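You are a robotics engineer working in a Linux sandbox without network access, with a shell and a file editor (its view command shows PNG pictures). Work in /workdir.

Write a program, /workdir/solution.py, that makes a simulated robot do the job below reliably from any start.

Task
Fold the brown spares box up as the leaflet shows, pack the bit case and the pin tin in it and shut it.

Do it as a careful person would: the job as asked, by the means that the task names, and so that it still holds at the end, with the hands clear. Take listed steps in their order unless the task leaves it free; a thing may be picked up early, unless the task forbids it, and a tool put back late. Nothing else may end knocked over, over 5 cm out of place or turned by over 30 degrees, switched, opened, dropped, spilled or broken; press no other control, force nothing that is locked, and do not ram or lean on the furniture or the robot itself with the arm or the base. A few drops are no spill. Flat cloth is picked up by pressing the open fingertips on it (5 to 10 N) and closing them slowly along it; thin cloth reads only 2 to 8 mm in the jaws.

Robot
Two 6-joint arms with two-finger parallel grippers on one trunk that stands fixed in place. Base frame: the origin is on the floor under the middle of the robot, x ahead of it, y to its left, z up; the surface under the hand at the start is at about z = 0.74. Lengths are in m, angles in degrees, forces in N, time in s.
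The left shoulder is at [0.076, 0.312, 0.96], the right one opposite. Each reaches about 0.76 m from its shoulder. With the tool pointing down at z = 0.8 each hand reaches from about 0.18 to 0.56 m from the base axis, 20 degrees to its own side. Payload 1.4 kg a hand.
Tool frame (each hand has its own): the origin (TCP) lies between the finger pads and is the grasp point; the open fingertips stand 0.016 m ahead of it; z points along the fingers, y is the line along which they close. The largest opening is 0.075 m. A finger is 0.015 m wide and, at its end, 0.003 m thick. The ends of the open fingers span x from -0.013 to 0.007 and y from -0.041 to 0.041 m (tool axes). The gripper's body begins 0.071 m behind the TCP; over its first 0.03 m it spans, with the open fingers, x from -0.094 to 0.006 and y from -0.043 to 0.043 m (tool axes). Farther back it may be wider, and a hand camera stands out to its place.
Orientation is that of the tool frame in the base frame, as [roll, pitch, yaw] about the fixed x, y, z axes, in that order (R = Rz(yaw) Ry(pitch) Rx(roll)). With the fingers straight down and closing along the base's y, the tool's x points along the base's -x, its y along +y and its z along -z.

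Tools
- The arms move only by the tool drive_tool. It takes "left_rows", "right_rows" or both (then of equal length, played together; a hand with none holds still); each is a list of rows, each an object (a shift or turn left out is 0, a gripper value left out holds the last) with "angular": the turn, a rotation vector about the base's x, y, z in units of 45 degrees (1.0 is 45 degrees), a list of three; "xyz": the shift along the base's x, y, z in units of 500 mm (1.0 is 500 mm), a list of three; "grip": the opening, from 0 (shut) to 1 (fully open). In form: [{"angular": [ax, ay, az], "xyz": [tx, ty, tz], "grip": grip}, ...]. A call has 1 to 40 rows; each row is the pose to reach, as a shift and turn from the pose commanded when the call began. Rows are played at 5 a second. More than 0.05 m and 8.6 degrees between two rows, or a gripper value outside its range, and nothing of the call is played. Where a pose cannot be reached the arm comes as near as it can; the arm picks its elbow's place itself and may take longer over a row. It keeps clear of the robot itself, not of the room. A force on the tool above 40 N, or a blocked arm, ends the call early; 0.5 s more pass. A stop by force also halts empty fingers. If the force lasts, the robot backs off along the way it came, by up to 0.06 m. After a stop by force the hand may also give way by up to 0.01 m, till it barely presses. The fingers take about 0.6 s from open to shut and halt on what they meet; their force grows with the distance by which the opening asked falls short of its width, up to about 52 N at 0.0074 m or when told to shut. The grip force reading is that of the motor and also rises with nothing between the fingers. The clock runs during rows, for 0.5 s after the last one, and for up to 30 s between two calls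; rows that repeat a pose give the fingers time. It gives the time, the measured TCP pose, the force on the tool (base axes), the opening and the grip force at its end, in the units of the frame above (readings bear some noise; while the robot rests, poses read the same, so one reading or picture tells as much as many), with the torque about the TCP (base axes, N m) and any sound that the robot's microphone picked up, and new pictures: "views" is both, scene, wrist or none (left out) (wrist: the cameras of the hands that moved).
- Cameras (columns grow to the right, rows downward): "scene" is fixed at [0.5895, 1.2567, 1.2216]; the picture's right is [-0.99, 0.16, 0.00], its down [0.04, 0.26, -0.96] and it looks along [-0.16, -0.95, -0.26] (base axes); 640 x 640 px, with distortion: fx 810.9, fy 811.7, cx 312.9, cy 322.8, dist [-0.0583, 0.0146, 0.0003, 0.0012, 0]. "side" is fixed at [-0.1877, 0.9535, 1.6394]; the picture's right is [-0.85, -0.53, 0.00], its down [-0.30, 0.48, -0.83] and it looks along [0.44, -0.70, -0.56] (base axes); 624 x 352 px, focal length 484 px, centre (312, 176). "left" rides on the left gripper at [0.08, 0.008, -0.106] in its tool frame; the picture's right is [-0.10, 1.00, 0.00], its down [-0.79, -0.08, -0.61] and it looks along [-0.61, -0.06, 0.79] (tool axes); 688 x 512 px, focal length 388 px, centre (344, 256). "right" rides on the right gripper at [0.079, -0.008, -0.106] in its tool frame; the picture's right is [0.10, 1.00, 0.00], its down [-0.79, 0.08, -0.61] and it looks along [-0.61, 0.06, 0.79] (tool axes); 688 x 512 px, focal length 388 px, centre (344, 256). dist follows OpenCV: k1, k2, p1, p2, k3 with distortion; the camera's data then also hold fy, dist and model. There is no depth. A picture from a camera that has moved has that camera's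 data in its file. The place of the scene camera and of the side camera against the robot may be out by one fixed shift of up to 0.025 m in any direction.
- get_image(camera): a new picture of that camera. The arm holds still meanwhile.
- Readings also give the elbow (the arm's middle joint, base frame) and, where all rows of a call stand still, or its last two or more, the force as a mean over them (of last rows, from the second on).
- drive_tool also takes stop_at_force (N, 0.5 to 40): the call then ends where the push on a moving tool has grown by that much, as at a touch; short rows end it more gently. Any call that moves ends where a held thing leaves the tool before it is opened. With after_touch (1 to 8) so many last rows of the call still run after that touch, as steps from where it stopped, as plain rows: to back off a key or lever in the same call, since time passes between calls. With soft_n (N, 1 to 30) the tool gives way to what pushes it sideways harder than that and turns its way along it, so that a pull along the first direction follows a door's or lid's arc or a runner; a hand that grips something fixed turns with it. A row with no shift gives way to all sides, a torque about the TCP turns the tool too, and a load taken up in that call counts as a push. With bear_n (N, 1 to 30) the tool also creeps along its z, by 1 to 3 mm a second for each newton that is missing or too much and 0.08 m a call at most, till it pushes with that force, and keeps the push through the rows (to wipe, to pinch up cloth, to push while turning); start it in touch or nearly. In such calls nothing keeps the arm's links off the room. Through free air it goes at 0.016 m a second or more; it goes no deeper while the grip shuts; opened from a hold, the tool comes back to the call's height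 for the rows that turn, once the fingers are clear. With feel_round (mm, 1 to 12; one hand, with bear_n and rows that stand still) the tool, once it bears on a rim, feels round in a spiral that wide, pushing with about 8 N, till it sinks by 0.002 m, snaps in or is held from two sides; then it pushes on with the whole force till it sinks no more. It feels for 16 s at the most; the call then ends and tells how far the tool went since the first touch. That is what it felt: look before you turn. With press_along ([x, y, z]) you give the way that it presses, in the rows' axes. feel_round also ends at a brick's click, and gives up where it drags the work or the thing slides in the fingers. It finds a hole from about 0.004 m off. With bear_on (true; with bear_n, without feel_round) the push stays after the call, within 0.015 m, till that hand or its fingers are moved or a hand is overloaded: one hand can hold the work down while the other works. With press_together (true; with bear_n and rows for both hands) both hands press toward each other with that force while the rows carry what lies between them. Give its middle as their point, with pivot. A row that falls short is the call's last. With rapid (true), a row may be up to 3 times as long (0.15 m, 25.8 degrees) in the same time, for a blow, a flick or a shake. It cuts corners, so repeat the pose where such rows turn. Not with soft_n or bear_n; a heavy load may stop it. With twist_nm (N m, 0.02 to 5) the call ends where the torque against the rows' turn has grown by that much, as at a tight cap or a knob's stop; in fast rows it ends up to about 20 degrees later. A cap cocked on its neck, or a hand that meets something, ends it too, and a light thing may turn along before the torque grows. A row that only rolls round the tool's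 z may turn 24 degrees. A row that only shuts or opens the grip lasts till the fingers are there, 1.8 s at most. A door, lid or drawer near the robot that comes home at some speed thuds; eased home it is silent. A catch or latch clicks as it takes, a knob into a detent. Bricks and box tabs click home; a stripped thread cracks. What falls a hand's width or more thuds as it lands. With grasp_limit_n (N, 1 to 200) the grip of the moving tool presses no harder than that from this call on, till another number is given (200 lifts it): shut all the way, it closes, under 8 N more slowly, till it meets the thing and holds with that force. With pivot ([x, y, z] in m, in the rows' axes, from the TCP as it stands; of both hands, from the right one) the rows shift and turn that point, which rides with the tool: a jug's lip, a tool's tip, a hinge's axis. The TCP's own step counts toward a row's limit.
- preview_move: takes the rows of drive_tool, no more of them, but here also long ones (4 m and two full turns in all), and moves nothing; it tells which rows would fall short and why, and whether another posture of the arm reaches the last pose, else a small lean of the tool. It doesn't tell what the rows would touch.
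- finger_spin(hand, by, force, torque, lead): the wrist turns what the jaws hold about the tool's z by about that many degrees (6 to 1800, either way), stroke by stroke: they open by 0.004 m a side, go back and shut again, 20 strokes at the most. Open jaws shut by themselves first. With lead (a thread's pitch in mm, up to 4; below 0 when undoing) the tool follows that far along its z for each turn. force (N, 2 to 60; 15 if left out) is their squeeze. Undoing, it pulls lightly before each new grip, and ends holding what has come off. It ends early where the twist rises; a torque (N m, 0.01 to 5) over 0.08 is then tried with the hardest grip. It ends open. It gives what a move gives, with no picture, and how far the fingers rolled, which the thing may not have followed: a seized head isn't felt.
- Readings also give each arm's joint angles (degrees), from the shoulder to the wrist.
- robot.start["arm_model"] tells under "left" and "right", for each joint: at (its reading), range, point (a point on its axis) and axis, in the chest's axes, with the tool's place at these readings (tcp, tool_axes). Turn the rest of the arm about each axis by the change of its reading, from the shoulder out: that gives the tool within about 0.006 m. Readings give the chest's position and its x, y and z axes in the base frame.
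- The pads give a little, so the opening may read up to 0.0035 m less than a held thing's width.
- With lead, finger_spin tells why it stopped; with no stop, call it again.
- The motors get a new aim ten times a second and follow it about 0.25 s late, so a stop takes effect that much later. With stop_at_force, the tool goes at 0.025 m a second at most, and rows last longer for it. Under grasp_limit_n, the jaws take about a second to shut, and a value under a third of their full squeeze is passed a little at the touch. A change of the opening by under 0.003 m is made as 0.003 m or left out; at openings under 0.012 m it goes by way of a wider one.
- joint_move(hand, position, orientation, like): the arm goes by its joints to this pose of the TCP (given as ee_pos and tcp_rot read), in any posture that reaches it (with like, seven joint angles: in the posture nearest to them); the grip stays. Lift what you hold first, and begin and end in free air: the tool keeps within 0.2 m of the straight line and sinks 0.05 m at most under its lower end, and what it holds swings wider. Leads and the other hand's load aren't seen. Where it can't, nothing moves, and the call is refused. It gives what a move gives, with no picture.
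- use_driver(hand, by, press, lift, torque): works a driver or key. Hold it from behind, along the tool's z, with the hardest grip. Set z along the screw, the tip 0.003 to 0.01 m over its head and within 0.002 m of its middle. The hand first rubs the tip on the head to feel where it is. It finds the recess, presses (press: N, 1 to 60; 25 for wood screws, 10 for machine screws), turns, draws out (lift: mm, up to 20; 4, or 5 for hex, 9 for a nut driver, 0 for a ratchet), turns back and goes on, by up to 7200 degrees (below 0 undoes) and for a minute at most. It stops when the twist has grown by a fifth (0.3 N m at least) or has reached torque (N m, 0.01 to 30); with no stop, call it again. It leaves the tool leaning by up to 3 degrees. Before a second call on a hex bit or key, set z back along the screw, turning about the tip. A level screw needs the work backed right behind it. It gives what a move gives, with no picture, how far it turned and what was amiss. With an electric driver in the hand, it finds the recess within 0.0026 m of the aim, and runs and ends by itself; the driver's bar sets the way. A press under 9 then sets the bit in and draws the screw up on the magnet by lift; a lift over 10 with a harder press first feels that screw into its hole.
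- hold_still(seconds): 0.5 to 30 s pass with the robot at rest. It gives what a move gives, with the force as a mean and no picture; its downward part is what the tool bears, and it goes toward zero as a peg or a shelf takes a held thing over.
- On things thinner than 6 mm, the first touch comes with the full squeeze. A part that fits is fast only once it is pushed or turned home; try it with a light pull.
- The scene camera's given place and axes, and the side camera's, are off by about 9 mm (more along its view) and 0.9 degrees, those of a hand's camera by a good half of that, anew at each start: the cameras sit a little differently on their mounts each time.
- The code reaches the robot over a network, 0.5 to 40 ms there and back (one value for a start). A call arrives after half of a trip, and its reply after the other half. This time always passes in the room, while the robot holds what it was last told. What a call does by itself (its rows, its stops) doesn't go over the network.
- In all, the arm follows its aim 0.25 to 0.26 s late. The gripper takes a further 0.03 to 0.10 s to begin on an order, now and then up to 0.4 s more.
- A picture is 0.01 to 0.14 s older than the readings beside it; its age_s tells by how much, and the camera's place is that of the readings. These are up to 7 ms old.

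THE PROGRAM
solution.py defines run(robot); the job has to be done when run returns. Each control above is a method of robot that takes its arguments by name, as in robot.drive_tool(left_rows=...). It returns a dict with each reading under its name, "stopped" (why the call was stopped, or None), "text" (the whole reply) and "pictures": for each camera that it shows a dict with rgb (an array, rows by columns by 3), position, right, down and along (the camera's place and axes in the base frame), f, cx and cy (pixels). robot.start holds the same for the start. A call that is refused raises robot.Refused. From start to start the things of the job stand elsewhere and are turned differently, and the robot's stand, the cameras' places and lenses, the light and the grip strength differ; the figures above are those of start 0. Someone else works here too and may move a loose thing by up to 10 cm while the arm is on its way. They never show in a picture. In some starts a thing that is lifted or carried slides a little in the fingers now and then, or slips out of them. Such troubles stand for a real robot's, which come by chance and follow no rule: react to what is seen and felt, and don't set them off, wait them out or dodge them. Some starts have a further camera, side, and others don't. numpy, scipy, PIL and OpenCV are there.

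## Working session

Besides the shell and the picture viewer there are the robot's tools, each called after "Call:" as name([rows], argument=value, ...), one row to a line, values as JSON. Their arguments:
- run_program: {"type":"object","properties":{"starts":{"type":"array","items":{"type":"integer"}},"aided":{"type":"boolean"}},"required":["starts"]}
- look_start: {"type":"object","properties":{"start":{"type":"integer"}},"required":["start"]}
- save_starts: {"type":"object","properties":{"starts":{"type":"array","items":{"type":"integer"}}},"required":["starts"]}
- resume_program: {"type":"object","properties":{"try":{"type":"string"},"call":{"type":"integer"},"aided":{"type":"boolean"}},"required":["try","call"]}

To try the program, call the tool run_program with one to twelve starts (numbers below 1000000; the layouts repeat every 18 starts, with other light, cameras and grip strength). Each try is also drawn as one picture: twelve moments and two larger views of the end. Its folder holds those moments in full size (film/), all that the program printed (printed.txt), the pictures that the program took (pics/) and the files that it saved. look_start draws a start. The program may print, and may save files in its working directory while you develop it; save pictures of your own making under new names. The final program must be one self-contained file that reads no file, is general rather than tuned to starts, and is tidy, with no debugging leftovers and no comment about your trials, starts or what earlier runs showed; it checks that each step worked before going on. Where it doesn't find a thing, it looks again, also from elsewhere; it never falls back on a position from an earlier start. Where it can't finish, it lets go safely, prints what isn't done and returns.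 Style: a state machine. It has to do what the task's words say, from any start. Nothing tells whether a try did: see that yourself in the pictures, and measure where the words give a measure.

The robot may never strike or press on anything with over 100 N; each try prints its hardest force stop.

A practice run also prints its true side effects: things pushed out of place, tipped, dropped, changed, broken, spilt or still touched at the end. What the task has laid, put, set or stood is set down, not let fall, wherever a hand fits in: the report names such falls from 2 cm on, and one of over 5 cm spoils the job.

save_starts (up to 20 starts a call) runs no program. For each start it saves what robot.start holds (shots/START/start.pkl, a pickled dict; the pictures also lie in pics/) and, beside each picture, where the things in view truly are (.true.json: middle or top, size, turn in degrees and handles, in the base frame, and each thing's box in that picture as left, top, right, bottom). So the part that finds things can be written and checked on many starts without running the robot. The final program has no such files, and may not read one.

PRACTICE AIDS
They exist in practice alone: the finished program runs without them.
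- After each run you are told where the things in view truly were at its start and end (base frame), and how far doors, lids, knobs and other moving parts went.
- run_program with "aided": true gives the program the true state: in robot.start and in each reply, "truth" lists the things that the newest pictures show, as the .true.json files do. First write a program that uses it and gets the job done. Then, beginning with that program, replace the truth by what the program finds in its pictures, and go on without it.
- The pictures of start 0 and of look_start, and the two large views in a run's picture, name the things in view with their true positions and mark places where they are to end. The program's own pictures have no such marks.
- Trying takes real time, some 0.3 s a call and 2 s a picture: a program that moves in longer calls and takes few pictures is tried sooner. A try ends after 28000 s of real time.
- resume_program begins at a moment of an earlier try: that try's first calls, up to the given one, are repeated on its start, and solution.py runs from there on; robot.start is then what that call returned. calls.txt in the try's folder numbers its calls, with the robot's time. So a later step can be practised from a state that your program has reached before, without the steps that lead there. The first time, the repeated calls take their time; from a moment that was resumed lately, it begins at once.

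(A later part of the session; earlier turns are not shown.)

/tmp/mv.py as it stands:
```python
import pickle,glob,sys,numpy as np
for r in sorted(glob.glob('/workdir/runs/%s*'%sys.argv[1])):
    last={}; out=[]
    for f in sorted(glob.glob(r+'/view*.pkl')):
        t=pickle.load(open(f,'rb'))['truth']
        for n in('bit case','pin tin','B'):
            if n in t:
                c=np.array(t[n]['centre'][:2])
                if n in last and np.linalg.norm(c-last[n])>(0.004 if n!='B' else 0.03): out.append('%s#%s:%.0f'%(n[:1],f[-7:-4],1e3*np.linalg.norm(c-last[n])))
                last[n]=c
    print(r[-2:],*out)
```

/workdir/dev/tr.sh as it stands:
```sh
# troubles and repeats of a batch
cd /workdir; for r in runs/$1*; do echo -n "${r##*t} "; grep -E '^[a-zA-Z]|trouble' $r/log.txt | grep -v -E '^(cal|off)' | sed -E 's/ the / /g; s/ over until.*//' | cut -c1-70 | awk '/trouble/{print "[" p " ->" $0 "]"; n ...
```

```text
truly, at the end (base frame, m): brown spares box middle [0.34, 0.109, 0.741], turned -83.0 degrees; bit case middle [0.344, 0.073, 0.752], turned -172.0 degrees; brown spares box inside top [0.342, 0.109, 0.743], turned -83.0 degrees; pin tin middle [0.336, 0.145, 0.752], turned 7.0 degrees; box leaflet middle [0.428, -0.425, 0.873], turned -84.0 degrees; brown spares box left side middle [0.329, 0.2, 0.763], turned to 89.7 degrees (shut 90.0, open 0.0); brown spares box left lid wing middle [0.334, 0.194, 0.766], turned to 94.8 degrees (shut 90.0, open 0.0); brown spares box left front ear middle [0.274, 0.165, 0.763], turned to 89.6 degrees (shut 90.0, open 0.0); brown spares box wall top middle [0.282, 0.101, 0.785], turned to 77.5 degrees (shut 90.0, open 0.0); brown spares box left back ear middle [0.39, 0.183, 0.763], turned to 89.3 degrees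 (shut 90.0, open 0.0); brown spares box lid middle [0.347, 0.11, 0.782], turned to 95.3 degrees (shut 90.0, open 0.0); brown spares box inner wall middle [0.286, 0.102, 0.765], turned to 101.3 degrees (shut 90.0, open 0.0); brown spares box front wall middle [0.279, 0.101, 0.763], turned to 89.5 degrees (shut 90.0, open 0.0); brown spares box lid flap middle [0.29, 0.102, 0.762], turned to 84.3 degrees (shut 90.0, open 0.0); brown spares box back wall middle [0.402, 0.117, 0.763], turned to 87.2 degrees (shut 90.0, open 0.0); brown spares box right lid wing middle [0.356, 0.023, 0.766], turned to 91.0 degrees (shut 90.0, open 0.0)
truly, parts that move: brown spares box left side turns from 90 (shut) to 0 (open) degrees: 0 at the start, -0.1 to 135.9 on the way, 89.7 at the end; brown spares box left back ear turns from 90 (shut) to 0 (open) degrees: 0 at the start, -3 to 160.1 on the way, 89.3 at the end; brown spares box left front ear turns from 90 (shut) to 0 (open) degrees: -0 at the start, -3 to 152.1 on the way, 89.6 at the end; brown spares box left lid wing turns from 90 (shut) to 0 (open) degrees: 0 at the start, -0.9 to 169.7 on the way, 94.8 at the end; brown spares box back wall turns from 90 (shut) to 0 (open) degrees: -0 at the start, -0.8 to 88.3 on the way, 87.2 at the end; brown spares box front wall turns from 90 (shut) to 0 (open) degrees: -0 at the start, -0.1 to 91.4 on the way, 89.5 at the end; brown spares box wall top turns from 90 (shut) to 0 (open) degrees: -0 at the start, -0 to 82.5 on the way, 77.5 at the end; brown spares box lid turns from 90 (shut) to 0 (open) degrees: -0 at the start, -0.1 to 95.3 on the way, 95.3 at the end
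calls 392 real 1268 troubles 1 The box is folded, packed and shut.

start 103: the program ran to its end; ended at 751 s after 367 calls; force stops 0; side effects: none; picture: runs/105_start103/film.png
truly, at the start (base frame, m): brown spares box middle [0.371, 0.125, 0.741], turned -70.0 degrees; bit case middle [0.317, -0.242, 0.749], turned 148.0 degrees; brown spares box inside top [0.373, 0.125, 0.743], turned -70.0 degrees; pin tin middle [0.371, 0.335, 0.749], turned 25.0 degrees; brown spares box left side middle [0.332, 0.231, 0.741], turned to 0.0 degrees (shut 90.0, open 0.0); brown spares box left back ear middle [0.409, 0.259, 0.741], turned to 0.0 degrees (shut 90.0, open 0.0); brown spares box right front ear middle [0.33, -0.011, 0.741], turned to -0.0 degrees (shut 90.0, open 0.0); brown spares box left front ear middle [0.252, 0.201, 0.741], turned to -0.0 degrees (shut 90.0, open 0.0); brown spares box inner wall middle [0.247, 0.079, 0.741], turned to 0.0 degrees (shut 90.0, open 0.0); brown spares box wall top middle [0.27, 0.087, 0.741], turned to -0.0 degrees (shut 90.0, open 0.0); brown spares box left lid wing middle [0.489, 0.278, 0.741], turned to 0.0 degrees (shut 90.0, open 0.0); brown spares box front wall middle [0.293, 0.096, 0.741], turned to -0.0 degrees (shut 90.0, open 0.0); brown spares box right side middle [0.41, 0.019, 0.741], turned to 0.0 degrees (shut 90.0, open 0.0); brown spares box back wall middle [0.449, 0.154, 0.741], turned to -0.0 degrees (shut 90.0, open 0.0); brown spares box lid middle [0.522, 0.181, 0.741], turned to -0.0 degrees (shut 90.0, open 0.0); brown spares box right back ear middle [0.488, 0.047, 0.741], turned to 0.0 degrees (shut 90.0, open 0.0)
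truly, at the end (base frame, m): brown spares box middle [0.336, 0.105, 0.741], turned -84.0 degrees; bit case middle [0.342, 0.07, 0.752], turned -173.0 degrees; brown spares box inside top [0.338, 0.106, 0.743], turned -84.0 degrees; pin tin middle [0.335, 0.141, 0.752], turned 6.0 degrees; brown spares box left side middle [0.327, 0.196, 0.763], turned to 91.2 degrees (shut 90.0, open 0.0); brown spares box left lid wing middle [0.332, 0.191, 0.766], turned to 94.8 degrees (shut 90.0, open 0.0); brown spares box wall top middle [0.278, 0.099, 0.785], turned to 78.6 degrees (shut 90.0, open 0.0); brown spares box left back ear middle [0.387, 0.178, 0.762], turned to 89.4 degrees (shut 90.0, open 0.0); brown spares box lid middle [0.343, 0.106, 0.782], turned to 95.3 degrees (shut 90.0, open 0.0); brown spares box inner wall middle [0.282, 0.1, 0.765], turned to 100.3 degrees (shut 90.0, open 0.0); brown spares box front wall middle [0.275, 0.099, 0.763], turned to 89.4 degrees (shut 90.0, open 0.0); brown spares box lid flap middle [0.286, 0.1, 0.762], turned to 84.2 degrees (shut 90.0, open 0.0); brown spares box back wall middle [0.399, 0.112, 0.763], turned to 87.3 degrees (shut 90.0, open 0.0); box leaflet middle [0.543, -0.431, 0.873], turned -92.0 degrees; brown spares box right front ear middle [0.285, 0.035, 0.763], turned to 89.6 degrees (shut 90.0, open 0.0); brown spares box right lid wing middle [0.35, 0.019, 0.766], turned to 89.4 degrees (shut 90.0, open 0.0)
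truly, parts that move: brown spares box left side turns from 90 (shut) to 0 (open) degrees: 0 at the start, -0.1 to 135.1 on the way, 91.2 at the end; brown spares box left back ear turns from 90 (shut) to 0 (open) degrees: 0 at the start, -1.5 to 161.4 on the way, 89.4 at the end; brown spares box right front ear turns from 90 (shut) to 0 (open) degrees: -0 at the start, -2.4 to 159.1 on the way, 89.6 at the end; brown spares box left front ear turns from 90 (shut) to 0 (open) degrees: -0 at the start, -1.6 to 150.3 on the way, 89.6 at the end; brown spares box inner wall turns from 90 (shut) to 0 (open) degrees: 0 at the start, 0 to 110.7 on the way, 100.3 at the end; brown spares box wall top turns from 90 (shut) to 0 (open) degrees: -0 at the start, -0 to 84.7 on the way, 78.6 at the end; brown spares box left lid wing turns from 90 (shut) to 0 (open) degrees: 0 at the start, -0.7 to 169.4 on the way, 94.8 at the end; brown spares box front wall turns from 90 (shut) to 0 (open) degrees: -0 at the start, -0 to 91.4 on the way, 89.4 at the end
calls 367 real 1209 troubles 0 The box is folded, packed and shut.

start 104: the program ran to its end; ended at 754 s after 365 calls; force stops 0; side effects: none; picture: runs/105_start104/film.png
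truly, at the start (base frame, m): brown spares box middle [0.382, 0.069, 0.741], turned -96.0 degrees; bit case middle [0.466, -0.169, 0.749], turned -170.0 degrees; brown spares box inside top [0.384, 0.069, 0.743], turned -96.0 degrees; pin tin middle [0.502, 0.244, 0.749], turned 4.0 degrees; brown spares box right front ear middle [0.285, -0.034, 0.741], turned to -0.0 degrees (shut 90.0, open 0.0); brown spares box right side middle [0.369, -0.044, 0.741], turned to 0.0 degrees (shut 90.0, open 0.0); brown spares box wall top middle [0.275, 0.081, 0.741], turned to -0.0 degrees (shut 90.0, open 0.0); brown spares box front wall middle [0.299, 0.078, 0.741], turned to -0.0 degrees (shut 90.0, open 0.0); brown spares box inner wall middle [0.25, 0.084, 0.741], turned to 0.0 degrees (shut 90.0, open 0.0); brown spares box left front ear middle [0.31, 0.191, 0.741], turned to -0.0 degrees (shut 90.0, open 0.0); brown spares box left side middle [0.395, 0.181, 0.741], turned to 0.0 degrees (shut 90.0, open 0.0); brown spares box right back ear middle [0.452, -0.053, 0.741], turned to 0.0 degrees (shut 90.0, open 0.0); brown spares box back wall middle [0.465, 0.06, 0.741], turned to -0.0 degrees (shut 90.0, open 0.0); brown spares box left back ear middle [0.477, 0.172, 0.741], turned to 0.0 degrees (shut 90.0, open 0.0); brown spares box right lid wing middle [0.533, -0.052, 0.741], turned to 0.0 degrees (shut 90.0, open 0.0); brown spares box left lid wing middle [0.557, 0.153, 0.741], turned to 0.0 degrees (shut 90.0, open 0.0)
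truly, at the end (base frame, m): brown spares box middle [0.34, 0.103, 0.741], turned -83.0 degrees; bit case middle [0.344, 0.067, 0.752], turned -173.0 degrees; brown spares box inside top [0.341, 0.103, 0.743], turned -83.0 degrees; pin tin middle [0.333, 0.141, 0.752], turned 7.0 degrees; brown spares box left side middle [0.328, 0.193, 0.763], turned to 90.9 degrees (shut 90.0, open 0.0); brown spares box left lid wing middle [0.334, 0.189, 0.767], turned to 94.3 degrees (shut 90.0, open 0.0); brown spares box left front ear middle [0.274, 0.159, 0.763], turned to 89.6 degrees (shut 90.0, open 0.0); box leaflet middle [0.461, -0.44, 0.873], turned -85.0 degrees; brown spares box wall top middle [0.282, 0.096, 0.785], turned to 76.7 degrees (shut 90.0, open 0.0); brown spares box left back ear middle [0.389, 0.176, 0.762], turned to 89.4 degrees (shut 90.0, open 0.0); brown spares box lid middle [0.347, 0.104, 0.783], turned to 94.3 degrees (shut 90.0, open 0.0); brown spares box inner wall middle [0.285, 0.096, 0.765], turned to 102.1 degrees (shut 90.0, open 0.0); brown spares box lid flap middle [0.29, 0.097, 0.764], turned to 85.3 degrees (shut 90.0, open 0.0); brown spares box front wall middle [0.278, 0.095, 0.763], turned to 89.5 degrees (shut 90.0, open 0.0); brown spares box back wall middle [0.402, 0.111, 0.763], turned to 87.1 degrees (shut 90.0, open 0.0); brown spares box right front ear middle [0.29, 0.032, 0.763], turned to 89.6 degrees (shut 90.0, open 0.0)
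truly, parts that move: brown spares box right front ear turns from 90 (shut) to 0 (open) degrees: -0 at the start, -3.4 to 154.7 on the way, 89.6 at the end; brown spares box right side turns from 90 (shut) to 0 (open) degrees: 0 at the start, -0.1 to 136 on the way, 89.5 at the end; brown spares box wall top turns from 90 (shut) to 0 (open) degrees: -0 at the start, -0 to 80.7 on the way, 76.7 at the end; brown spares box front wall turns from 90 (shut) to 0 (open) degrees: -0 at the start, -0 to 91.3 on the way, 89.5 at the end; brown spares box inner wall turns from 90 (shut) to 0 (open) degrees: 0 at the start, 0 to 110.4 on the way, 102.1 at the end; brown spares box left front ear turns from 90 (shut) to 0 (open) degrees: -0 at the start, -1.4 to 149.6 on the way, 89.6 at the end; brown spares box left side turns from 90 (shut) to 0 (open) degrees: 0 at the start, -0.1 to 134.9 on the way, 90.9 at the end; brown spares box right back ear turns from 90 (shut) to 0 (open) degrees: 0 at the start, -3.4 to 162.6 on the way, 89.3 at the end
calls 365 real 1157 troubles 0 The box is folded, packed and shut.

start 105: the program ran to its end; ended at 852 s after 421 calls; force stops 0; side effects: none; picture: runs/105_start105/film.png
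truly, at the start (base frame, m): brown spares box middle [0.307, 0.058, 0.741], turned -107.0 degrees; bit case middle [0.552, -0.122, 0.749], turned -91.0 degrees; brown spares box inside top [0.308, 0.058, 0.743], turned -107.0 degrees; pin tin middle [0.388, 0.241, 0.749], turned 177.0 degrees; box leaflet middle [0.432, -0.418, 0.873], turned -104.0 degrees; brown spares box left side middle [0.339, 0.167, 0.741], turned to 0.0 degrees (shut 90.0, open 0.0); brown spares box left back ear middle [0.418, 0.143, 0.741], turned to 0.0 degrees (shut 90.0, open 0.0); brown spares box left front ear middle [0.257, 0.191, 0.741], turned to -0.0 degrees (shut 90.0, open 0.0); brown spares box back wall middle [0.387, 0.034, 0.741], turned to -0.0 degrees (shut 90.0, open 0.0); brown spares box left lid wing middle [0.493, 0.11, 0.741], turned to 0.0 degrees (shut 90.0, open 0.0); brown spares box front wall middle [0.227, 0.082, 0.741], turned to -0.0 degrees (shut 90.0, open 0.0); brown spares box wall top middle [0.203, 0.089, 0.741], turned to -0.0 degrees (shut 90.0, open 0.0); brown spares box inner wall middle [0.18, 0.096, 0.741], turned to 0.0 degrees (shut 90.0, open 0.0); brown spares box lid middle [0.461, 0.012, 0.741], turned to -0.0 degrees (shut 90.0, open 0.0); brown spares box right side middle [0.274, -0.05, 0.741], turned to 0.0 degrees (shut 90.0, open 0.0); brown spares box right back ear middle [0.353, -0.074, 0.741], turned to 0.0 degrees (shut 90.0, open 0.0)
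truly, at the end (base frame, m): brown spares box middle [0.346, 0.104, 0.741], turned -83.0 degrees; bit case middle [0.348, 0.069, 0.752], turned -172.0 degrees; brown spares box inside top [0.348, 0.104, 0.743], turned -83.0 degrees; pin tin middle [0.343, 0.141, 0.752], turned -173.0 degrees; box leaflet middle [0.432, -0.418, 0.873], turned -104.0 degrees; brown spares box left side middle [0.336, 0.195, 0.763], turned to 90.3 degrees (shut 90.0, open 0.0); brown spares box left lid wing middle [0.341, 0.19, 0.767], turned to 92.4 degrees (shut 90.0, open 0.0); brown spares box left front ear middle [0.281, 0.161, 0.763], turned to 89.6 degrees (shut 90.0, open 0.0); brown spares box wall top middle [0.288, 0.097, 0.785], turned to 77.0 degrees (shut 90.0, open 0.0); brown spares box left back ear middle [0.397, 0.177, 0.763], turned to 89.4 degrees (shut 90.0, open 0.0); brown spares box lid middle [0.353, 0.105, 0.783], turned to 94.2 degrees (shut 90.0, open 0.0); brown spares box inner wall middle [0.292, 0.098, 0.765], turned to 101.8 degrees (shut 90.0, open 0.0); brown spares box front wall middle [0.285, 0.097, 0.763], turned to 89.5 degrees (shut 90.0, open 0.0); brown spares box lid flap middle [0.297, 0.098, 0.764], turned to 85.3 degrees (shut 90.0, open 0.0); brown spares box back wall middle [0.409, 0.111, 0.763], turned to 87.2 degrees (shut 90.0, open 0.0); brown spares box right front ear middle [0.296, 0.033, 0.763], turned to 89.6 degrees (shut 90.0, open 0.0)
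truly, parts that move: brown spares box left side turns from 90 (shut) to 0 (open) degrees: 0 at the start, -0.1 to 134.9 on the way, 90.3 at the end; brown spares box left back ear turns from 90 (shut) to 0 (open) degrees: 0 at the start, -1.4 to 161.7 on the way, 89.4 at the end; brown spares box left front ear turns from 90 (shut) to 0 (open) degrees: -0 at the start, -1.4 to 153.3 on the way, 89.6 at the end; brown spares box back wall turns from 90 (shut) to 0 (open) degrees: -0 at the start, -0.7 to 90 on the way, 87.2 at the end; brown spares box left lid wing turns from 90 (shut) to 0 (open) degrees: 0 at the start, -0.6 to 165.9 on the way, 92.4 at the end; brown spares box front wall turns from 90 (shut) to 0 (open) degrees: -0 at the start, -0 to 91.6 on the way, 89.5 at the end; brown spares box wall top turns from 90 (shut) to 0 (open) degrees: -0 at the start, -0 to 81 on the way, 77 at the end; brown spares box inner wall turns from 90 (shut) to 0 (open) degrees: 0 at the start, 0 to 110.8 on the way, 101.8 at the end
calls 421 real 1301 troubles 1 The box is folded, packed and shut.

start 106: the program ran to its end; ended at 837 s after 411 calls; force stops 0; side effects: none; picture: runs/105_start106/film.png
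truly, at the start (base frame, m): brown spares box middle [0.354, -0.075, 0.741], turned -67.0 degrees; bit case middle [0.644, -0.127, 0.749], turned -88.0 degrees; brown spares box inside top [0.356, -0.075, 0.743], turned -67.0 degrees; pin tin middle [0.542, 0.185, 0.749], turned -17.0 degrees; box leaflet middle [0.561, -0.465, 0.873], turned -92.0 degrees; brown spares box right front ear middle [0.319, -0.213, 0.741], turned to -0.0 degrees (shut 90.0, open 0.0); brown spares box right side middle [0.398, -0.18, 0.741], turned to 0.0 degrees (shut 90.0, open 0.0); brown spares box inner wall middle [0.232, -0.127, 0.741], turned to 0.0 degrees (shut 90.0, open 0.0)
truly, at the end (base frame, m): brown spares box middle [0.334, 0.098, 0.741], turned -84.0 degrees; bit case middle [0.341, 0.064, 0.752], turned -174.0 degrees; brown spares box inside top [0.335, 0.098, 0.743], turned -84.0 degrees; pin tin middle [0.327, 0.135, 0.752], turned 7.0 degrees; brown spares box left side middle [0.324, 0.189, 0.763], turned to 91.3 degrees (shut 90.0, open 0.0); brown spares box left lid wing middle [0.329, 0.184, 0.767], turned to 93.5 degrees (shut 90.0, open 0.0); brown spares box left front ear middle [0.269, 0.155, 0.762], turned to 89.6 degrees (shut 90.0, open 0.0); brown spares box wall top middle [0.276, 0.092, 0.785], turned to 78.0 degrees (shut 90.0, open 0.0); brown spares box left back ear middle [0.385, 0.171, 0.762], turned to 89.4 degrees (shut 90.0, open 0.0); brown spares box lid middle [0.341, 0.099, 0.783], turned to 94.5 degrees (shut 90.0, open 0.0); brown spares box inner wall middle [0.279, 0.092, 0.765], turned to 100.9 degrees (shut 90.0, open 0.0); brown spares box front wall middle [0.272, 0.091, 0.763], turned to 89.5 degrees (shut 90.0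, open 0.0); brown spares box lid flap middle [0.284, 0.093, 0.764], turned to 85.0 degrees (shut 90.0, open 0.0); brown spares box back wall middle [0.396, 0.105, 0.763], turned to 87.2 degrees (shut 90.0, open 0.0); brown spares box right front ear middle [0.283, 0.027, 0.763], turned to 89.5 degrees (shut 90.0, open 0.0); box leaflet middle [0.561, -0.465, 0.873], turned -92.0 degrees
truly, parts that move: brown spares box right front ear turns from 90 (shut) to 0 (open) degrees: -0 at the start, -3 to 156.9 on the way, 89.5 at the end; brown spares box right side turns from 90 (shut) to 0 (open) degrees: 0 at the start, 0 to 135.8 on the way, 89.4 at the end; brown spares box inner wall turns from 90 (shut) to 0 (open) degrees: 0 at the start, 0 to 109.9 on the way, 100.9 at the end; brown spares box wall top turns from 90 (shut) to 0 (open) degrees: -0 at the start, -0 to 90 on the way, 78 at the end; brown spares box front wall turns from 90 (shut) to 0 (open) degrees: -0 at the start, -0 to 91.2 on the way, 89.5 at the end; brown spares box right back ear turns from 90 (shut) to 0 (open) degrees: 0 at the start, -2.9 to 160.3 on the way, 89.7 at the end; brown spares box left back ear turns from 90 (shut) to 0 (open) degrees: 0 at the start, -2 to 161.9 on the way, 89.4 at the end; brown spares box left side turns from 90 (shut) to 0 (open) degrees: 0 at the start, -0.1 to 135.3 on the way, 91.3 at the end
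calls 411 real 1281 troubles 1 The box is folded, packed and shut.

start 107: the program ran to its end; ended at 837 s after 416 calls; force stops 2, the hardest at 40 N; side effects: none; picture: runs/105_start107/film.png
truly, at the start (base frame, m): brown spares box middle [0.468, 0.057, 0.741], turned -62.0 degrees; bit case middle [0.561, -0.224, 0.749], turned 20.0 degrees; brown spares box inside top [0.47, 0.058, 0.743], turned -62.0 degrees; pin tin middle [0.419, 0.22, 0.749], turned 113.0 degrees; box leaflet middle [0.624, -0.506, 0.873], turned -92.0 degrees; brown spares box left side middle [0.414, 0.157, 0.741], turned to 0.0 degrees (shut 90.0, open 0.0); brown spares box left back ear middle [0.487, 0.196, 0.741], turned to 0.0 degrees (shut 90.0, open 0.0)
truly, at the end (base frame, m): brown spares box middle [0.335, 0.103, 0.741], turned -81.0 degrees; bit case middle [0.343, 0.068, 0.752], turned 10.0 degrees; pin tin middle [0.328, 0.14, 0.752], turned -171.0 degrees; brown spares box left side middle [0.321, 0.193, 0.763], turned to 89.5 degrees (shut 90.0, open 0.0); brown spares box left lid wing middle [0.327, 0.189, 0.767], turned to 92.9 degrees (shut 90.0, open 0.0); brown spares box left front ear middle [0.267, 0.158, 0.763], turned to 89.6 degrees (shut 90.0, open 0.0); brown spares box left back ear middle [0.383, 0.178, 0.763], turned to 89.3 degrees (shut 90.0, open 0.0); brown spares box wall top middle [0.277, 0.094, 0.785], turned to 77.0 degrees (shut 90.0, open 0.0); brown spares box lid middle [0.342, 0.104, 0.782], turned to 94.8 degrees (shut 90.0, open 0.0); brown spares box inner wall middle [0.281, 0.095, 0.765], turned to 101.9 degrees (shut 90.0, open 0.0); brown spares box front wall middle [0.274, 0.093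, 0.763], turned to 89.5 degrees (shut 90.0, open 0.0); brown spares box lid flap middle [0.285, 0.095, 0.763], turned to 84.8 degrees (shut 90.0, open 0.0); brown spares box back wall middle [0.397, 0.112, 0.763], turned to 87.3 degrees (shut 90.0, open 0.0); brown spares box right lid wing middle [0.353, 0.018, 0.767], turned to 92.0 degrees (shut 90.0, open 0.0); brown spares box right back ear middle [0.403, 0.045, 0.763], turned to 89.8 degrees (shut 90.0, open 0.0); brown spares box right side middle [0.349, 0.012, 0.763], turned to 89.5 degrees (shut 90.0, open 0.0)
truly, parts that move: brown spares box left side turns from 90 (shut) to 0 (open) degrees: 0 at the start, -0.1 to 135.1 on the way, 89.5 at the end; brown spares box left back ear turns from 90 (shut) to 0 (open) degrees: 0 at the start, -1.5 to 161.5 on the way, 89.3 at the end; brown spares box left front ear turns from 90 (shut) to 0 (open) degrees: -0 at the start, -1.6 to 155.1 on the way, 89.6 at the end; brown spares box right front ear turns from 90 (shut) to 0 (open) degrees: -0 at the start, -3.8 to 156 on the way, 89.6 at the end; brown spares box left lid wing turns from 90 (shut) to 0 (open) degrees: 0 at the start, -0.6 to 167.2 on the way, 92.9 at the end; brown spares box front wall turns from 90 (shut) to 0 (open) degrees: -0 at the start, -0 to 91.5 on the way, 89.5 at the end; brown spares box inner wall turns from 90 (shut) to 0 (open) degrees: 0 at the start, 0 to 109.2 on the way, 101.9 at the end; brown spares box wall top turns from 90 (shut) to 0 (open) degrees: -0 at the start, -0 to 80.7 on the way, 77 at the end
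calls 416 real 1285 troubles 2 The box is folded, packed and shut.

start 108: the program ran to its end; ended at 778 s after 379 calls; force stops 0; side effects: none; picture: runs/105_start108/film.png
truly, at the start (base frame, m): brown spares box middle [0.333, 0.03, 0.741], turned -121.0 degrees; bit case middle [0.669, -0.234, 0.749], turned -85.0 degrees; brown spares box inside top [0.334, 0.029, 0.743], turned -121.0 degrees; pin tin middle [0.52, 0.149, 0.749], turned 22.0 degrees; box leaflet middle [0.584, -0.551, 0.873], turned -92.0 degrees; brown spares box left front ear middle [0.317, 0.171, 0.741], turned to -0.0 degrees (shut 90.0, open 0.0); brown spares box right lid wing middle [0.422, -0.142, 0.741], turned to 0.0 degrees (shut 90.0, open 0.0)
truly, at the end (base frame, m): brown spares box middle [0.344, 0.105, 0.741], turned -82.0 degrees; bit case middle [0.346, 0.07, 0.752], turned -172.0 degrees; brown spares box inside top [0.345, 0.105, 0.743], turned -82.0 degrees; pin tin middle [0.337, 0.143, 0.752], turned 8.0 degrees; brown spares box left side middle [0.331, 0.195, 0.763], turned to 89.9 degrees (shut 90.0, open 0.0); brown spares box left lid wing middle [0.337, 0.191, 0.766], turned to 93.3 degrees (shut 90.0, open 0.0); brown spares box left front ear middle [0.277, 0.16, 0.763], turned to 89.6 degrees (shut 90.0, open 0.0); brown spares box left back ear middle [0.392, 0.179, 0.763], turned to 89.3 degrees (shut 90.0, open 0.0); brown spares box wall top middle [0.286, 0.097, 0.785], turned to 77.8 degrees (shut 90.0, open 0.0); brown spares box lid middle [0.351, 0.106, 0.782], turned to 95.1 degrees (shut 90.0, open 0.0); brown spares box inner wall middle [0.289, 0.097, 0.765], turned to 101.1 degrees (shut 90.0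, open 0.0); brown spares box front wall middle [0.282, 0.096, 0.763], turned to 89.5 degrees (shut 90.0, open 0.0); brown spares box lid flap middle [0.294, 0.098, 0.763], turned to 84.4 degrees (shut 90.0, open 0.0); brown spares box back wall middle [0.406, 0.113, 0.763], turned to 87.2 degrees (shut 90.0, open 0.0); brown spares box right lid wing middle [0.36, 0.02, 0.766], turned to 91.8 degrees (shut 90.0, open 0.0); brown spares box right back ear middle [0.41, 0.046, 0.763], turned to 89.7 degrees (shut 90.0, open 0.0)
truly, parts that move: brown spares box left front ear turns from 90 (shut) to 0 (open) degrees: -0 at the start, -2.7 to 150.3 on the way, 89.6 at the end; brown spares box right lid wing turns from 90 (shut) to 0 (open) degrees: 0 at the start, 0 to 166.5 on the way, 91.8 at the end; brown spares box right back ear turns from 90 (shut) to 0 (open) degrees: 0 at the start, -4.3 to 161.7 on the way, 89.7 at the end; brown spares box inner wall turns from 90 (shut) to 0 (open) degrees: 0 at the start, 0 to 111.4 on the way, 101.1 at the end; brown spares box left side turns from 90 (shut) to 0 (open) degrees: 0 at the start, -0.1 to 135.7 on the way, 89.9 at the end; brown spares box wall top turns from 90 (shut) to 0 (open) degrees: -0 at the start, -0 to 88 on the way, 77.8 at the end; brown spares box front wall turns from 90 (shut) to 0 (open) degrees: -0 at the start, -0 to 91.4 on the way, 89.5 at the end; brown spares box right side turns from 90 (shut) to 0 (open) degrees: 0 at the start, -0.1 to 136.5 on the way, 89.6 at the end
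calls 379 real 1204 troubles 0 The box is folded, packed and shut.

start 109: the program ran to its end; ended at 819 s after 402 calls; force stops 0; side effects: none; picture: runs/105_start109/film.png
truly, at the start (base frame, m): brown spares box middle [0.407, -0.049, 0.741], turned -94.0 degrees; bit case middle [0.448, -0.266, 0.749], turned -175.0 degrees; brown spares box inside top [0.409, -0.049, 0.743], turned -94.0 degrees; pin tin middle [0.47, 0.129, 0.749], turned 23.0 degrees; brown spares box right front ear middle [0.315, -0.157, 0.741], turned to -0.0 degrees (shut 90.0, open 0.0); brown spares box right side middle [0.4, -0.162, 0.741], turned to 0.0 degrees (shut 90.0, open 0.0); brown spares box right back ear middle [0.482, -0.167, 0.741], turned to 0.0 degrees (shut 90.0, open 0.0); brown spares box front wall middle [0.324, -0.044, 0.741], turned to -0.0 degrees (shut 90.0, open 0.0); brown spares box wall top middle [0.299, -0.042, 0.741], turned to -0.0 degrees (shut 90.0, open 0.0); brown spares box inner wall middle [0.275, -0.041, 0.741], turned to 0.0 degrees (shut 90.0, open 0.0); brown spares box back wall middle [0.49, -0.055, 0.741], turned to -0.0 degrees (shut 90.0, open 0.0); brown spares box right lid wing middle [0.564, -0.162, 0.741], turned to 0.0 degrees (shut 90.0, open 0.0); brown spares box lid middle [0.568, -0.06, 0.741], turned to -0.0 degrees (shut 90.0, open 0.0); brown spares box left front ear middle [0.329, 0.069, 0.741], turned to -0.0 degrees (shut 90.0, open 0.0); brown spares box left side middle [0.414, 0.064, 0.741], turned to 0.0 degrees (shut 90.0, open 0.0); brown spares box left back ear middle [0.497, 0.058, 0.741], turned to 0.0 degrees (shut 90.0, open 0.0)
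truly, at the end (base frame, m): brown spares box middle [0.33, 0.108, 0.741], turned -83.0 degrees; brown spares box inside top [0.332, 0.108, 0.743], turned -83.0 degrees; pin tin middle [0.326, 0.147, 0.752], turned 6.0 degrees; brown spares box left side middle [0.319, 0.199, 0.763], turned to 89.4 degrees (shut 90.0, open 0.0); brown spares box left lid wing middle [0.324, 0.194, 0.767], turned to 93.0 degrees (shut 90.0, open 0.0); brown spares box left front ear middle [0.264, 0.165, 0.763], turned to 89.5 degrees (shut 90.0, open 0.0); brown spares box wall top middle [0.272, 0.101, 0.785], turned to 77.7 degrees (shut 90.0, open 0.0); brown spares box left back ear middle [0.38, 0.182, 0.763], turned to 89.4 degrees (shut 90.0, open 0.0); brown spares box lid middle [0.337, 0.109, 0.783], turned to 94.1 degrees (shut 90.0, open 0.0); brown spares box inner wall middle [0.276, 0.102, 0.765], turned to 101.2 degrees (shut 90.0, open 0.0); brown spares box front wall middle [0.269, 0.101, 0.763], turned to 89.5 degrees (shut 90.0, open 0.0); brown spares box lid flap middle [0.28, 0.102, 0.764], turned to 85.6 degrees (shut 90.0, open 0.0); brown spares box back wall middle [0.392, 0.115, 0.763], turned to 87.7 degrees (shut 90.0, open 0.0); brown spares box right lid wing middle [0.345, 0.023, 0.767], turned to 92.8 degrees (shut 90.0, open 0.0); brown spares box right back ear middle [0.396, 0.048, 0.763], turned to 90.4 degrees (shut 90.0, open 0.0); brown spares box right side middle [0.341, 0.017, 0.763], turned to 89.5 degrees (shut 90.0, open 0.0)
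truly, parts that move: brown spares box right front ear turns from 90 (shut) to 0 (open) degrees: -0 at the start, -3.2 to 154.6 on the way, 89.5 at the end; brown spares box right side turns from 90 (shut) to 0 (open) degrees: 0 at the start, -0.1 to 135.9 on the way, 89.5 at the end; brown spares box right back ear turns from 90 (shut) to 0 (open) degrees: 0 at the start, -3.2 to 161.3 on the way, 90.4 at the end; brown spares box front wall turns from 90 (shut) to 0 (open) degrees: -0 at the start, -0 to 91.3 on the way, 89.5 at the end; brown spares box wall top turns from 90 (shut) to 0 (open) degrees: -0 at the start, -0 to 88.6 on the way, 77.7 at the end; brown spares box inner wall turns from 90 (shut) to 0 (open) degrees: 0 at the start, 0 to 111.1 on the way, 101.2 at the end; brown spares box back wall turns from 90 (shut) to 0 (open) degrees: -0 at the start, -0.7 to 90.3 on the way, 87.7 at the end; brown spares box right lid wing turns from 90 (shut) to 0 (open) degrees: 0 at the start, 0 to 167.7 on the way, 92.8 at the end
calls 402 real 1263 troubles 1 The box is folded, packed and shut.

start 110: the program ran to its end; ended at 749 s after 365 calls; force stops 0; side effects: none; picture: runs/105_start110/film.png
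truly, at the start (base frame, m): brown spares box middle [0.296, -0.055, 0.741], turned -71.0 degrees; bit case middle [0.367, -0.245, 0.749], turned 76.0 degrees; brown spares box inside top [0.298, -0.054, 0.743], turned -71.0 degrees; pin tin middle [0.408, 0.18, 0.749], turned 64.0 degrees; brown spares box right front ear middle [0.252, -0.189, 0.741], turned to -0.0 degrees (shut 90.0, open 0.0); brown spares box right side middle [0.333, -0.162, 0.741], turned to 0.0 degrees (shut 90.0, open 0.0); brown spares box front wall middle [0.217, -0.082, 0.741], turned to -0.0 degrees (shut 90.0, open 0.0); brown spares box wall top middle [0.194, -0.09, 0.741], turned to -0.0 degrees (shut 90.0, open 0.0); brown spares box right back ear middle [0.411, -0.134, 0.741], turned to 0.0 degrees (shut 90.0, open 0.0); brown spares box inner wall middle [0.171, -0.098, 0.741], turned to 0.0 degrees (shut 90.0, open 0.0); brown spares box back wall middle [0.375, -0.028, 0.741], turned to -0.0 degrees (shut 90.0, open 0.0); brown spares box right lid wing middle [0.484, -0.098, 0.741], turned to 0.0 degrees (shut 90.0, open 0.0); brown spares box left front ear middle [0.179, 0.024, 0.741], turned to -0.0 degrees (shut 90.0, open 0.0); brown spares box left side middle [0.259, 0.052, 0.741], turned to 0.0 degrees (shut 90.0, open 0.0); brown spares box lid middle [0.449, -0.002, 0.741], turned to -0.0 degrees (shut 90.0, open 0.0); brown spares box left back ear middle [0.337, 0.079, 0.741], turned to 0.0 degrees (shut 90.0, open 0.0)
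truly, at the end (base frame, m): brown spares box middle [0.335, 0.1, 0.741], turned -84.0 degrees; bit case middle [0.341, 0.065, 0.752], turned 6.0 degrees; brown spares box inside top [0.337, 0.101, 0.743], turned -84.0 degrees; brown spares box left lid wing middle [0.331, 0.187, 0.768], turned to 93.2 degrees (shut 90.0, open 0.0); brown spares box left side middle [0.326, 0.191, 0.763], turned to 90.7 degrees (shut 90.0, open 0.0); brown spares box wall top middle [0.277, 0.094, 0.785], turned to 77.4 degrees (shut 90.0, open 0.0); brown spares box left back ear middle [0.386, 0.173, 0.763], turned to 89.4 degrees (shut 90.0, open 0.0); brown spares box lid middle [0.342, 0.101, 0.784], turned to 93.5 degrees (shut 90.0, open 0.0); brown spares box lid flap middle [0.285, 0.095, 0.766], turned to 86.0 degrees (shut 90.0, open 0.0); brown spares box inner wall middle [0.28, 0.095, 0.765], turned to 101.4 degrees (shut 90.0, open 0.0); brown spares box front wall middle [0.273, 0.094, 0.763], turned to 89.5 degrees (shut 90.0, open 0.0); brown spares box back wall middle [0.397, 0.107, 0.763], turned to 87.1 degrees (shut 90.0, open 0.0); brown spares box right front ear middle [0.283, 0.03, 0.763], turned to 89.5 degrees (shut 90.0, open 0.0); brown spares box right lid wing middle [0.348, 0.014, 0.768], turned to 90.2 degrees (shut 90.0, open 0.0); box leaflet middle [0.535, -0.55, 0.873], turned -90.0 degrees; brown spares box right back ear middle [0.4, 0.039, 0.763], turned to 89.6 degrees (shut 90.0, open 0.0)
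truly, parts that move: brown spares box right front ear turns from 90 (shut) to 0 (open) degrees: -0 at the start, -1.7 to 155.5 on the way, 89.5 at the end; brown spares box right side turns from 90 (shut) to 0 (open) degrees: 0 at the start, -0.1 to 135.2 on the way, 89.2 at the end; brown spares box front wall turns from 90 (shut) to 0 (open) degrees: -0 at the start, -0 to 91.1 on the way, 89.5 at the end; brown spares box wall top turns from 90 (shut) to 0 (open) degrees: -0 at the start, -0 to 84.5 on the way, 77.4 at the end; brown spares box right back ear turns from 90 (shut) to 0 (open) degrees: 0 at the start, -1.7 to 163.8 on the way, 89.6 at the end; brown spares box inner wall turns from 90 (shut) to 0 (open) degrees: 0 at the start, 0 to 110.6 on the way, 101.4 at the end; brown spares box back wall turns from 90 (shut) to 0 (open) degrees: -0 at the start, -0.6 to 90.6 on the way, 87.1 at the end; brown spares box right lid wing turns from 90 (shut) to 0 (open) degrees: 0 at the start, -0.5 to 163.5 on the way, 90.2 at the end
calls 365 real 1159 troubles 0 The box is folded, packed and shut.

start 111: the program ran to its end; ended at 732 s after 354 calls; force stops 0; side effects: none; picture: runs/105_start111/film.png
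truly, at the start (base frame, m): brown spares box middle [0.297, 0.082, 0.741], turned -94.0 degrees; bit case middle [0.298, -0.153, 0.749], turned -121.0 degrees; brown spares box inside top [0.299, 0.082, 0.743], turned -94.0 degrees; pin tin middle [0.485, 0.367, 0.749], turned 105.0 degrees; brown spares box right side middle [0.289, -0.031, 0.741], turned to 0.0 degrees (shut 90.0, open 0.0); brown spares box right front ear middle [0.204, -0.025, 0.741], turned to -0.0 degrees (shut 90.0, open 0.0); brown spares box right back ear middle [0.371, -0.037, 0.741], turned to 0.0 degrees (shut 90.0, open 0.0); brown spares box front wall middle [0.214, 0.088, 0.741], turned to -0.0 degrees (shut 90.0, open 0.0); brown spares box wall top middle [0.189, 0.09, 0.741], turned to -0.0 degrees (shut 90.0, open 0.0); brown spares box back wall middle [0.38, 0.076, 0.741], turned to -0.0 degrees (shut 90.0, open 0.0); brown spares box inner wall middle [0.165, 0.092, 0.741], turned to 0.0 degrees (shut 90.0, open 0.0); brown spares box right lid wing middle [0.453, -0.032, 0.741], turned to 0.0 degrees (shut 90.0, open 0.0); brown spares box lid middle [0.458, 0.07, 0.741], turned to -0.0 degrees (shut 90.0, open 0.0); brown spares box left side middle [0.305, 0.195, 0.741], turned to 0.0 degrees (shut 90.0, open 0.0); brown spares box left front ear middle [0.22, 0.201, 0.741], turned to -0.0 degrees (shut 90.0, open 0.0); brown spares box left back ear middle [0.388, 0.189, 0.741], turned to 0.0 degrees (shut 90.0, open 0.0)
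truly, at the end (base frame, m): brown spares box middle [0.333, 0.103, 0.741], turned -82.0 degrees; bit case middle [0.342, 0.068, 0.752], turned -172.0 degrees; brown spares box inside top [0.335, 0.103, 0.743], turned -82.0 degrees; pin tin middle [0.33, 0.139, 0.752], turned 7.0 degrees; brown spares box left side middle [0.321, 0.194, 0.763], turned to 90.5 degrees (shut 90.0, open 0.0); brown spares box left lid wing middle [0.327, 0.189, 0.766], turned to 94.0 degrees (shut 90.0, open 0.0); brown spares box left front ear middle [0.267, 0.159, 0.763], turned to 89.6 degrees (shut 90.0, open 0.0); brown spares box wall top middle [0.275, 0.096, 0.785], turned to 78.7 degrees (shut 90.0, open 0.0); brown spares box left back ear middle [0.382, 0.177, 0.763], turned to 89.4 degrees (shut 90.0, open 0.0); brown spares box lid middle [0.34, 0.104, 0.782], turned to 95.1 degrees (shut 90.0, open 0.0); brown spares box inner wall middle [0.279, 0.096, 0.765], turned to 100.1 degrees (shut 90.0, open 0.0); brown spares box front wall middle [0.272, 0.095, 0.763], turned to 89.4 degrees (shut 90.0, open 0.0); brown spares box lid flap middle [0.283, 0.097, 0.763], turned to 84.5 degrees (shut 90.0, open 0.0); box leaflet middle [0.53, -0.413, 0.873], turned -95.0 degrees; brown spares box back wall middle [0.395, 0.111, 0.763], turned to 87.3 degrees (shut 90.0, open 0.0); brown spares box right front ear middle [0.284, 0.032, 0.763], turned to 89.6 degrees (shut 90.0, open 0.0)
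truly, parts that move: brown spares box right side turns from 90 (shut) to 0 (open) degrees: 0 at the start, 0 to 135.5 on the way, 89.6 at the end; brown spares box right front ear turns from 90 (shut) to 0 (open) degrees: -0 at the start, -2.3 to 156.5 on the way, 89.6 at the end; brown spares box right back ear turns from 90 (shut) to 0 (open) degrees: 0 at the start, -2.3 to 160.5 on the way, 89.8 at the end; brown spares box front wall turns from 90 (shut) to 0 (open) degrees: -0 at the start, -0 to 91.2 on the way, 89.4 at the end; brown spares box wall top turns from 90 (shut) to 0 (open) degrees: -0 at the start, -0 to 91.7 on the way, 78.7 at the end; brown spares box back wall turns from 90 (shut) to 0 (open) degrees: -0 at the start, -0.5 to 88.8 on the way, 87.3 at the end; brown spares box inner wall turns from 90 (shut) to 0 (open) degrees: 0 at the start, 0 to 110 on the way, 100.1 at the end; brown spares box right lid wing turns from 90 (shut) to 0 (open) degrees: 0 at the start, -0.4 to 166.9 on the way, 92.5 at the end
calls 354 real 1182 troubles 0 The box is folded, packed and shut.
```

```bash
cd /workdir; sh dev/tr.sh 105; python3 /tmp/mv.py 105 2>&1 | tail -20
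```

```text
100 [fold right wing in -> right hand fell short] [put box in place -> left hand has missed card] [fold right wing in -> right hand has missed card] [shut lid -> lid has stuck] [shut lid -> lid has stuck] [put box in place -> box is not where it was] [put box in place -> box is not where it was] [put box in place -> box is not where it was] 
101 [fold front up -> stopped in row 4 (left hand): force on tool passed its limi] [fold front up -> stopped in row 4 (left hand): force on tool passed its limi] [again fold front up] [fold front up -> stopped in row 4 (left hand): force on tool passed its limi] [fold front up -> stopped in row 3 (left hand): force on tool passed its limi] 
102 [fold front up -> stopped in row 3 (left hand): force on tool passed its limi] 
103 
104 
105 [move pin tin out of way -> pin tin is not in jaws] 
106 [pack pin tin -> stopped in row 10 (left hand): force on tool changed by as ] 
107 [lift left side -> stopped in row 1 (left hand): force on tool passed its limi] [fold front up -> stopped in row 3 (left hand): force on tool passed its limi] 
108 
109 [pack bit case -> stopped in row 11 (right hand): force on tool changed by as] 
110 
111 
00 p#063:216 B#077:170 B#211:55 B#281:97 B#308:106 b#386:331 b#390:9 p#403:250 p#407:10 b#446:18 p#446:20 b#472:19 p#472:16 b#483:46 p#483:40 B#483:49
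01 B#063:86 p#099:382
02 B#064:100 p#075:72 B#239:58 b#337:121 b#350:177 b#354:9 p#367:251 p#371:9
03 B#065:33 p#088:61 B#227:58 b#325:310 b#329:11 p#342:251 p#346:8 b#365:5 p#365:4
04 p#063:203 B#211:56 b#310:129 b#323:174 b#327:10 p#340:251 p#344:9 b#363:4 p#363:5
05 b#064:29 b#078:38 p#093:69 p#107:207 B#121:100 B#267:58 b#366:225 b#379:168 b#383:9 p#396:248 p#400:8
06 p#063:281 B#077:144 B#222:62 b#324:298 b#337:174 b#341:8 b#354:73 p#354:246 B#354:75 p#364:249 b#375:72 B#375:72 p#386:254 p#390:7
07 p#063:182 B#078:79 B#273:59 b#374:369 b#378:9 p#391:250 p#395:7
08 p#063:288 B#077:81 B#224:58 b#324:337 b#337:176 b#341:10 p#354:246 p#358:7 b#377:6 p#377:5
09 p#063:292 B#077:131 B#221:57 b#319:353 B#319:81 b#329:352 B#349:77 b#360:358 b#364:9 p#377:243 p#381:7 b#400:4
10 p#063:216 B#077:156 B#224:54 b#323:308 b#327:10 p#340:252 p#344:6 b#363:6 p#363:6
11 B#064:84 p#075:142 B#214:56 b#312:224 b#316:7 p#329:252 p#333:8
```

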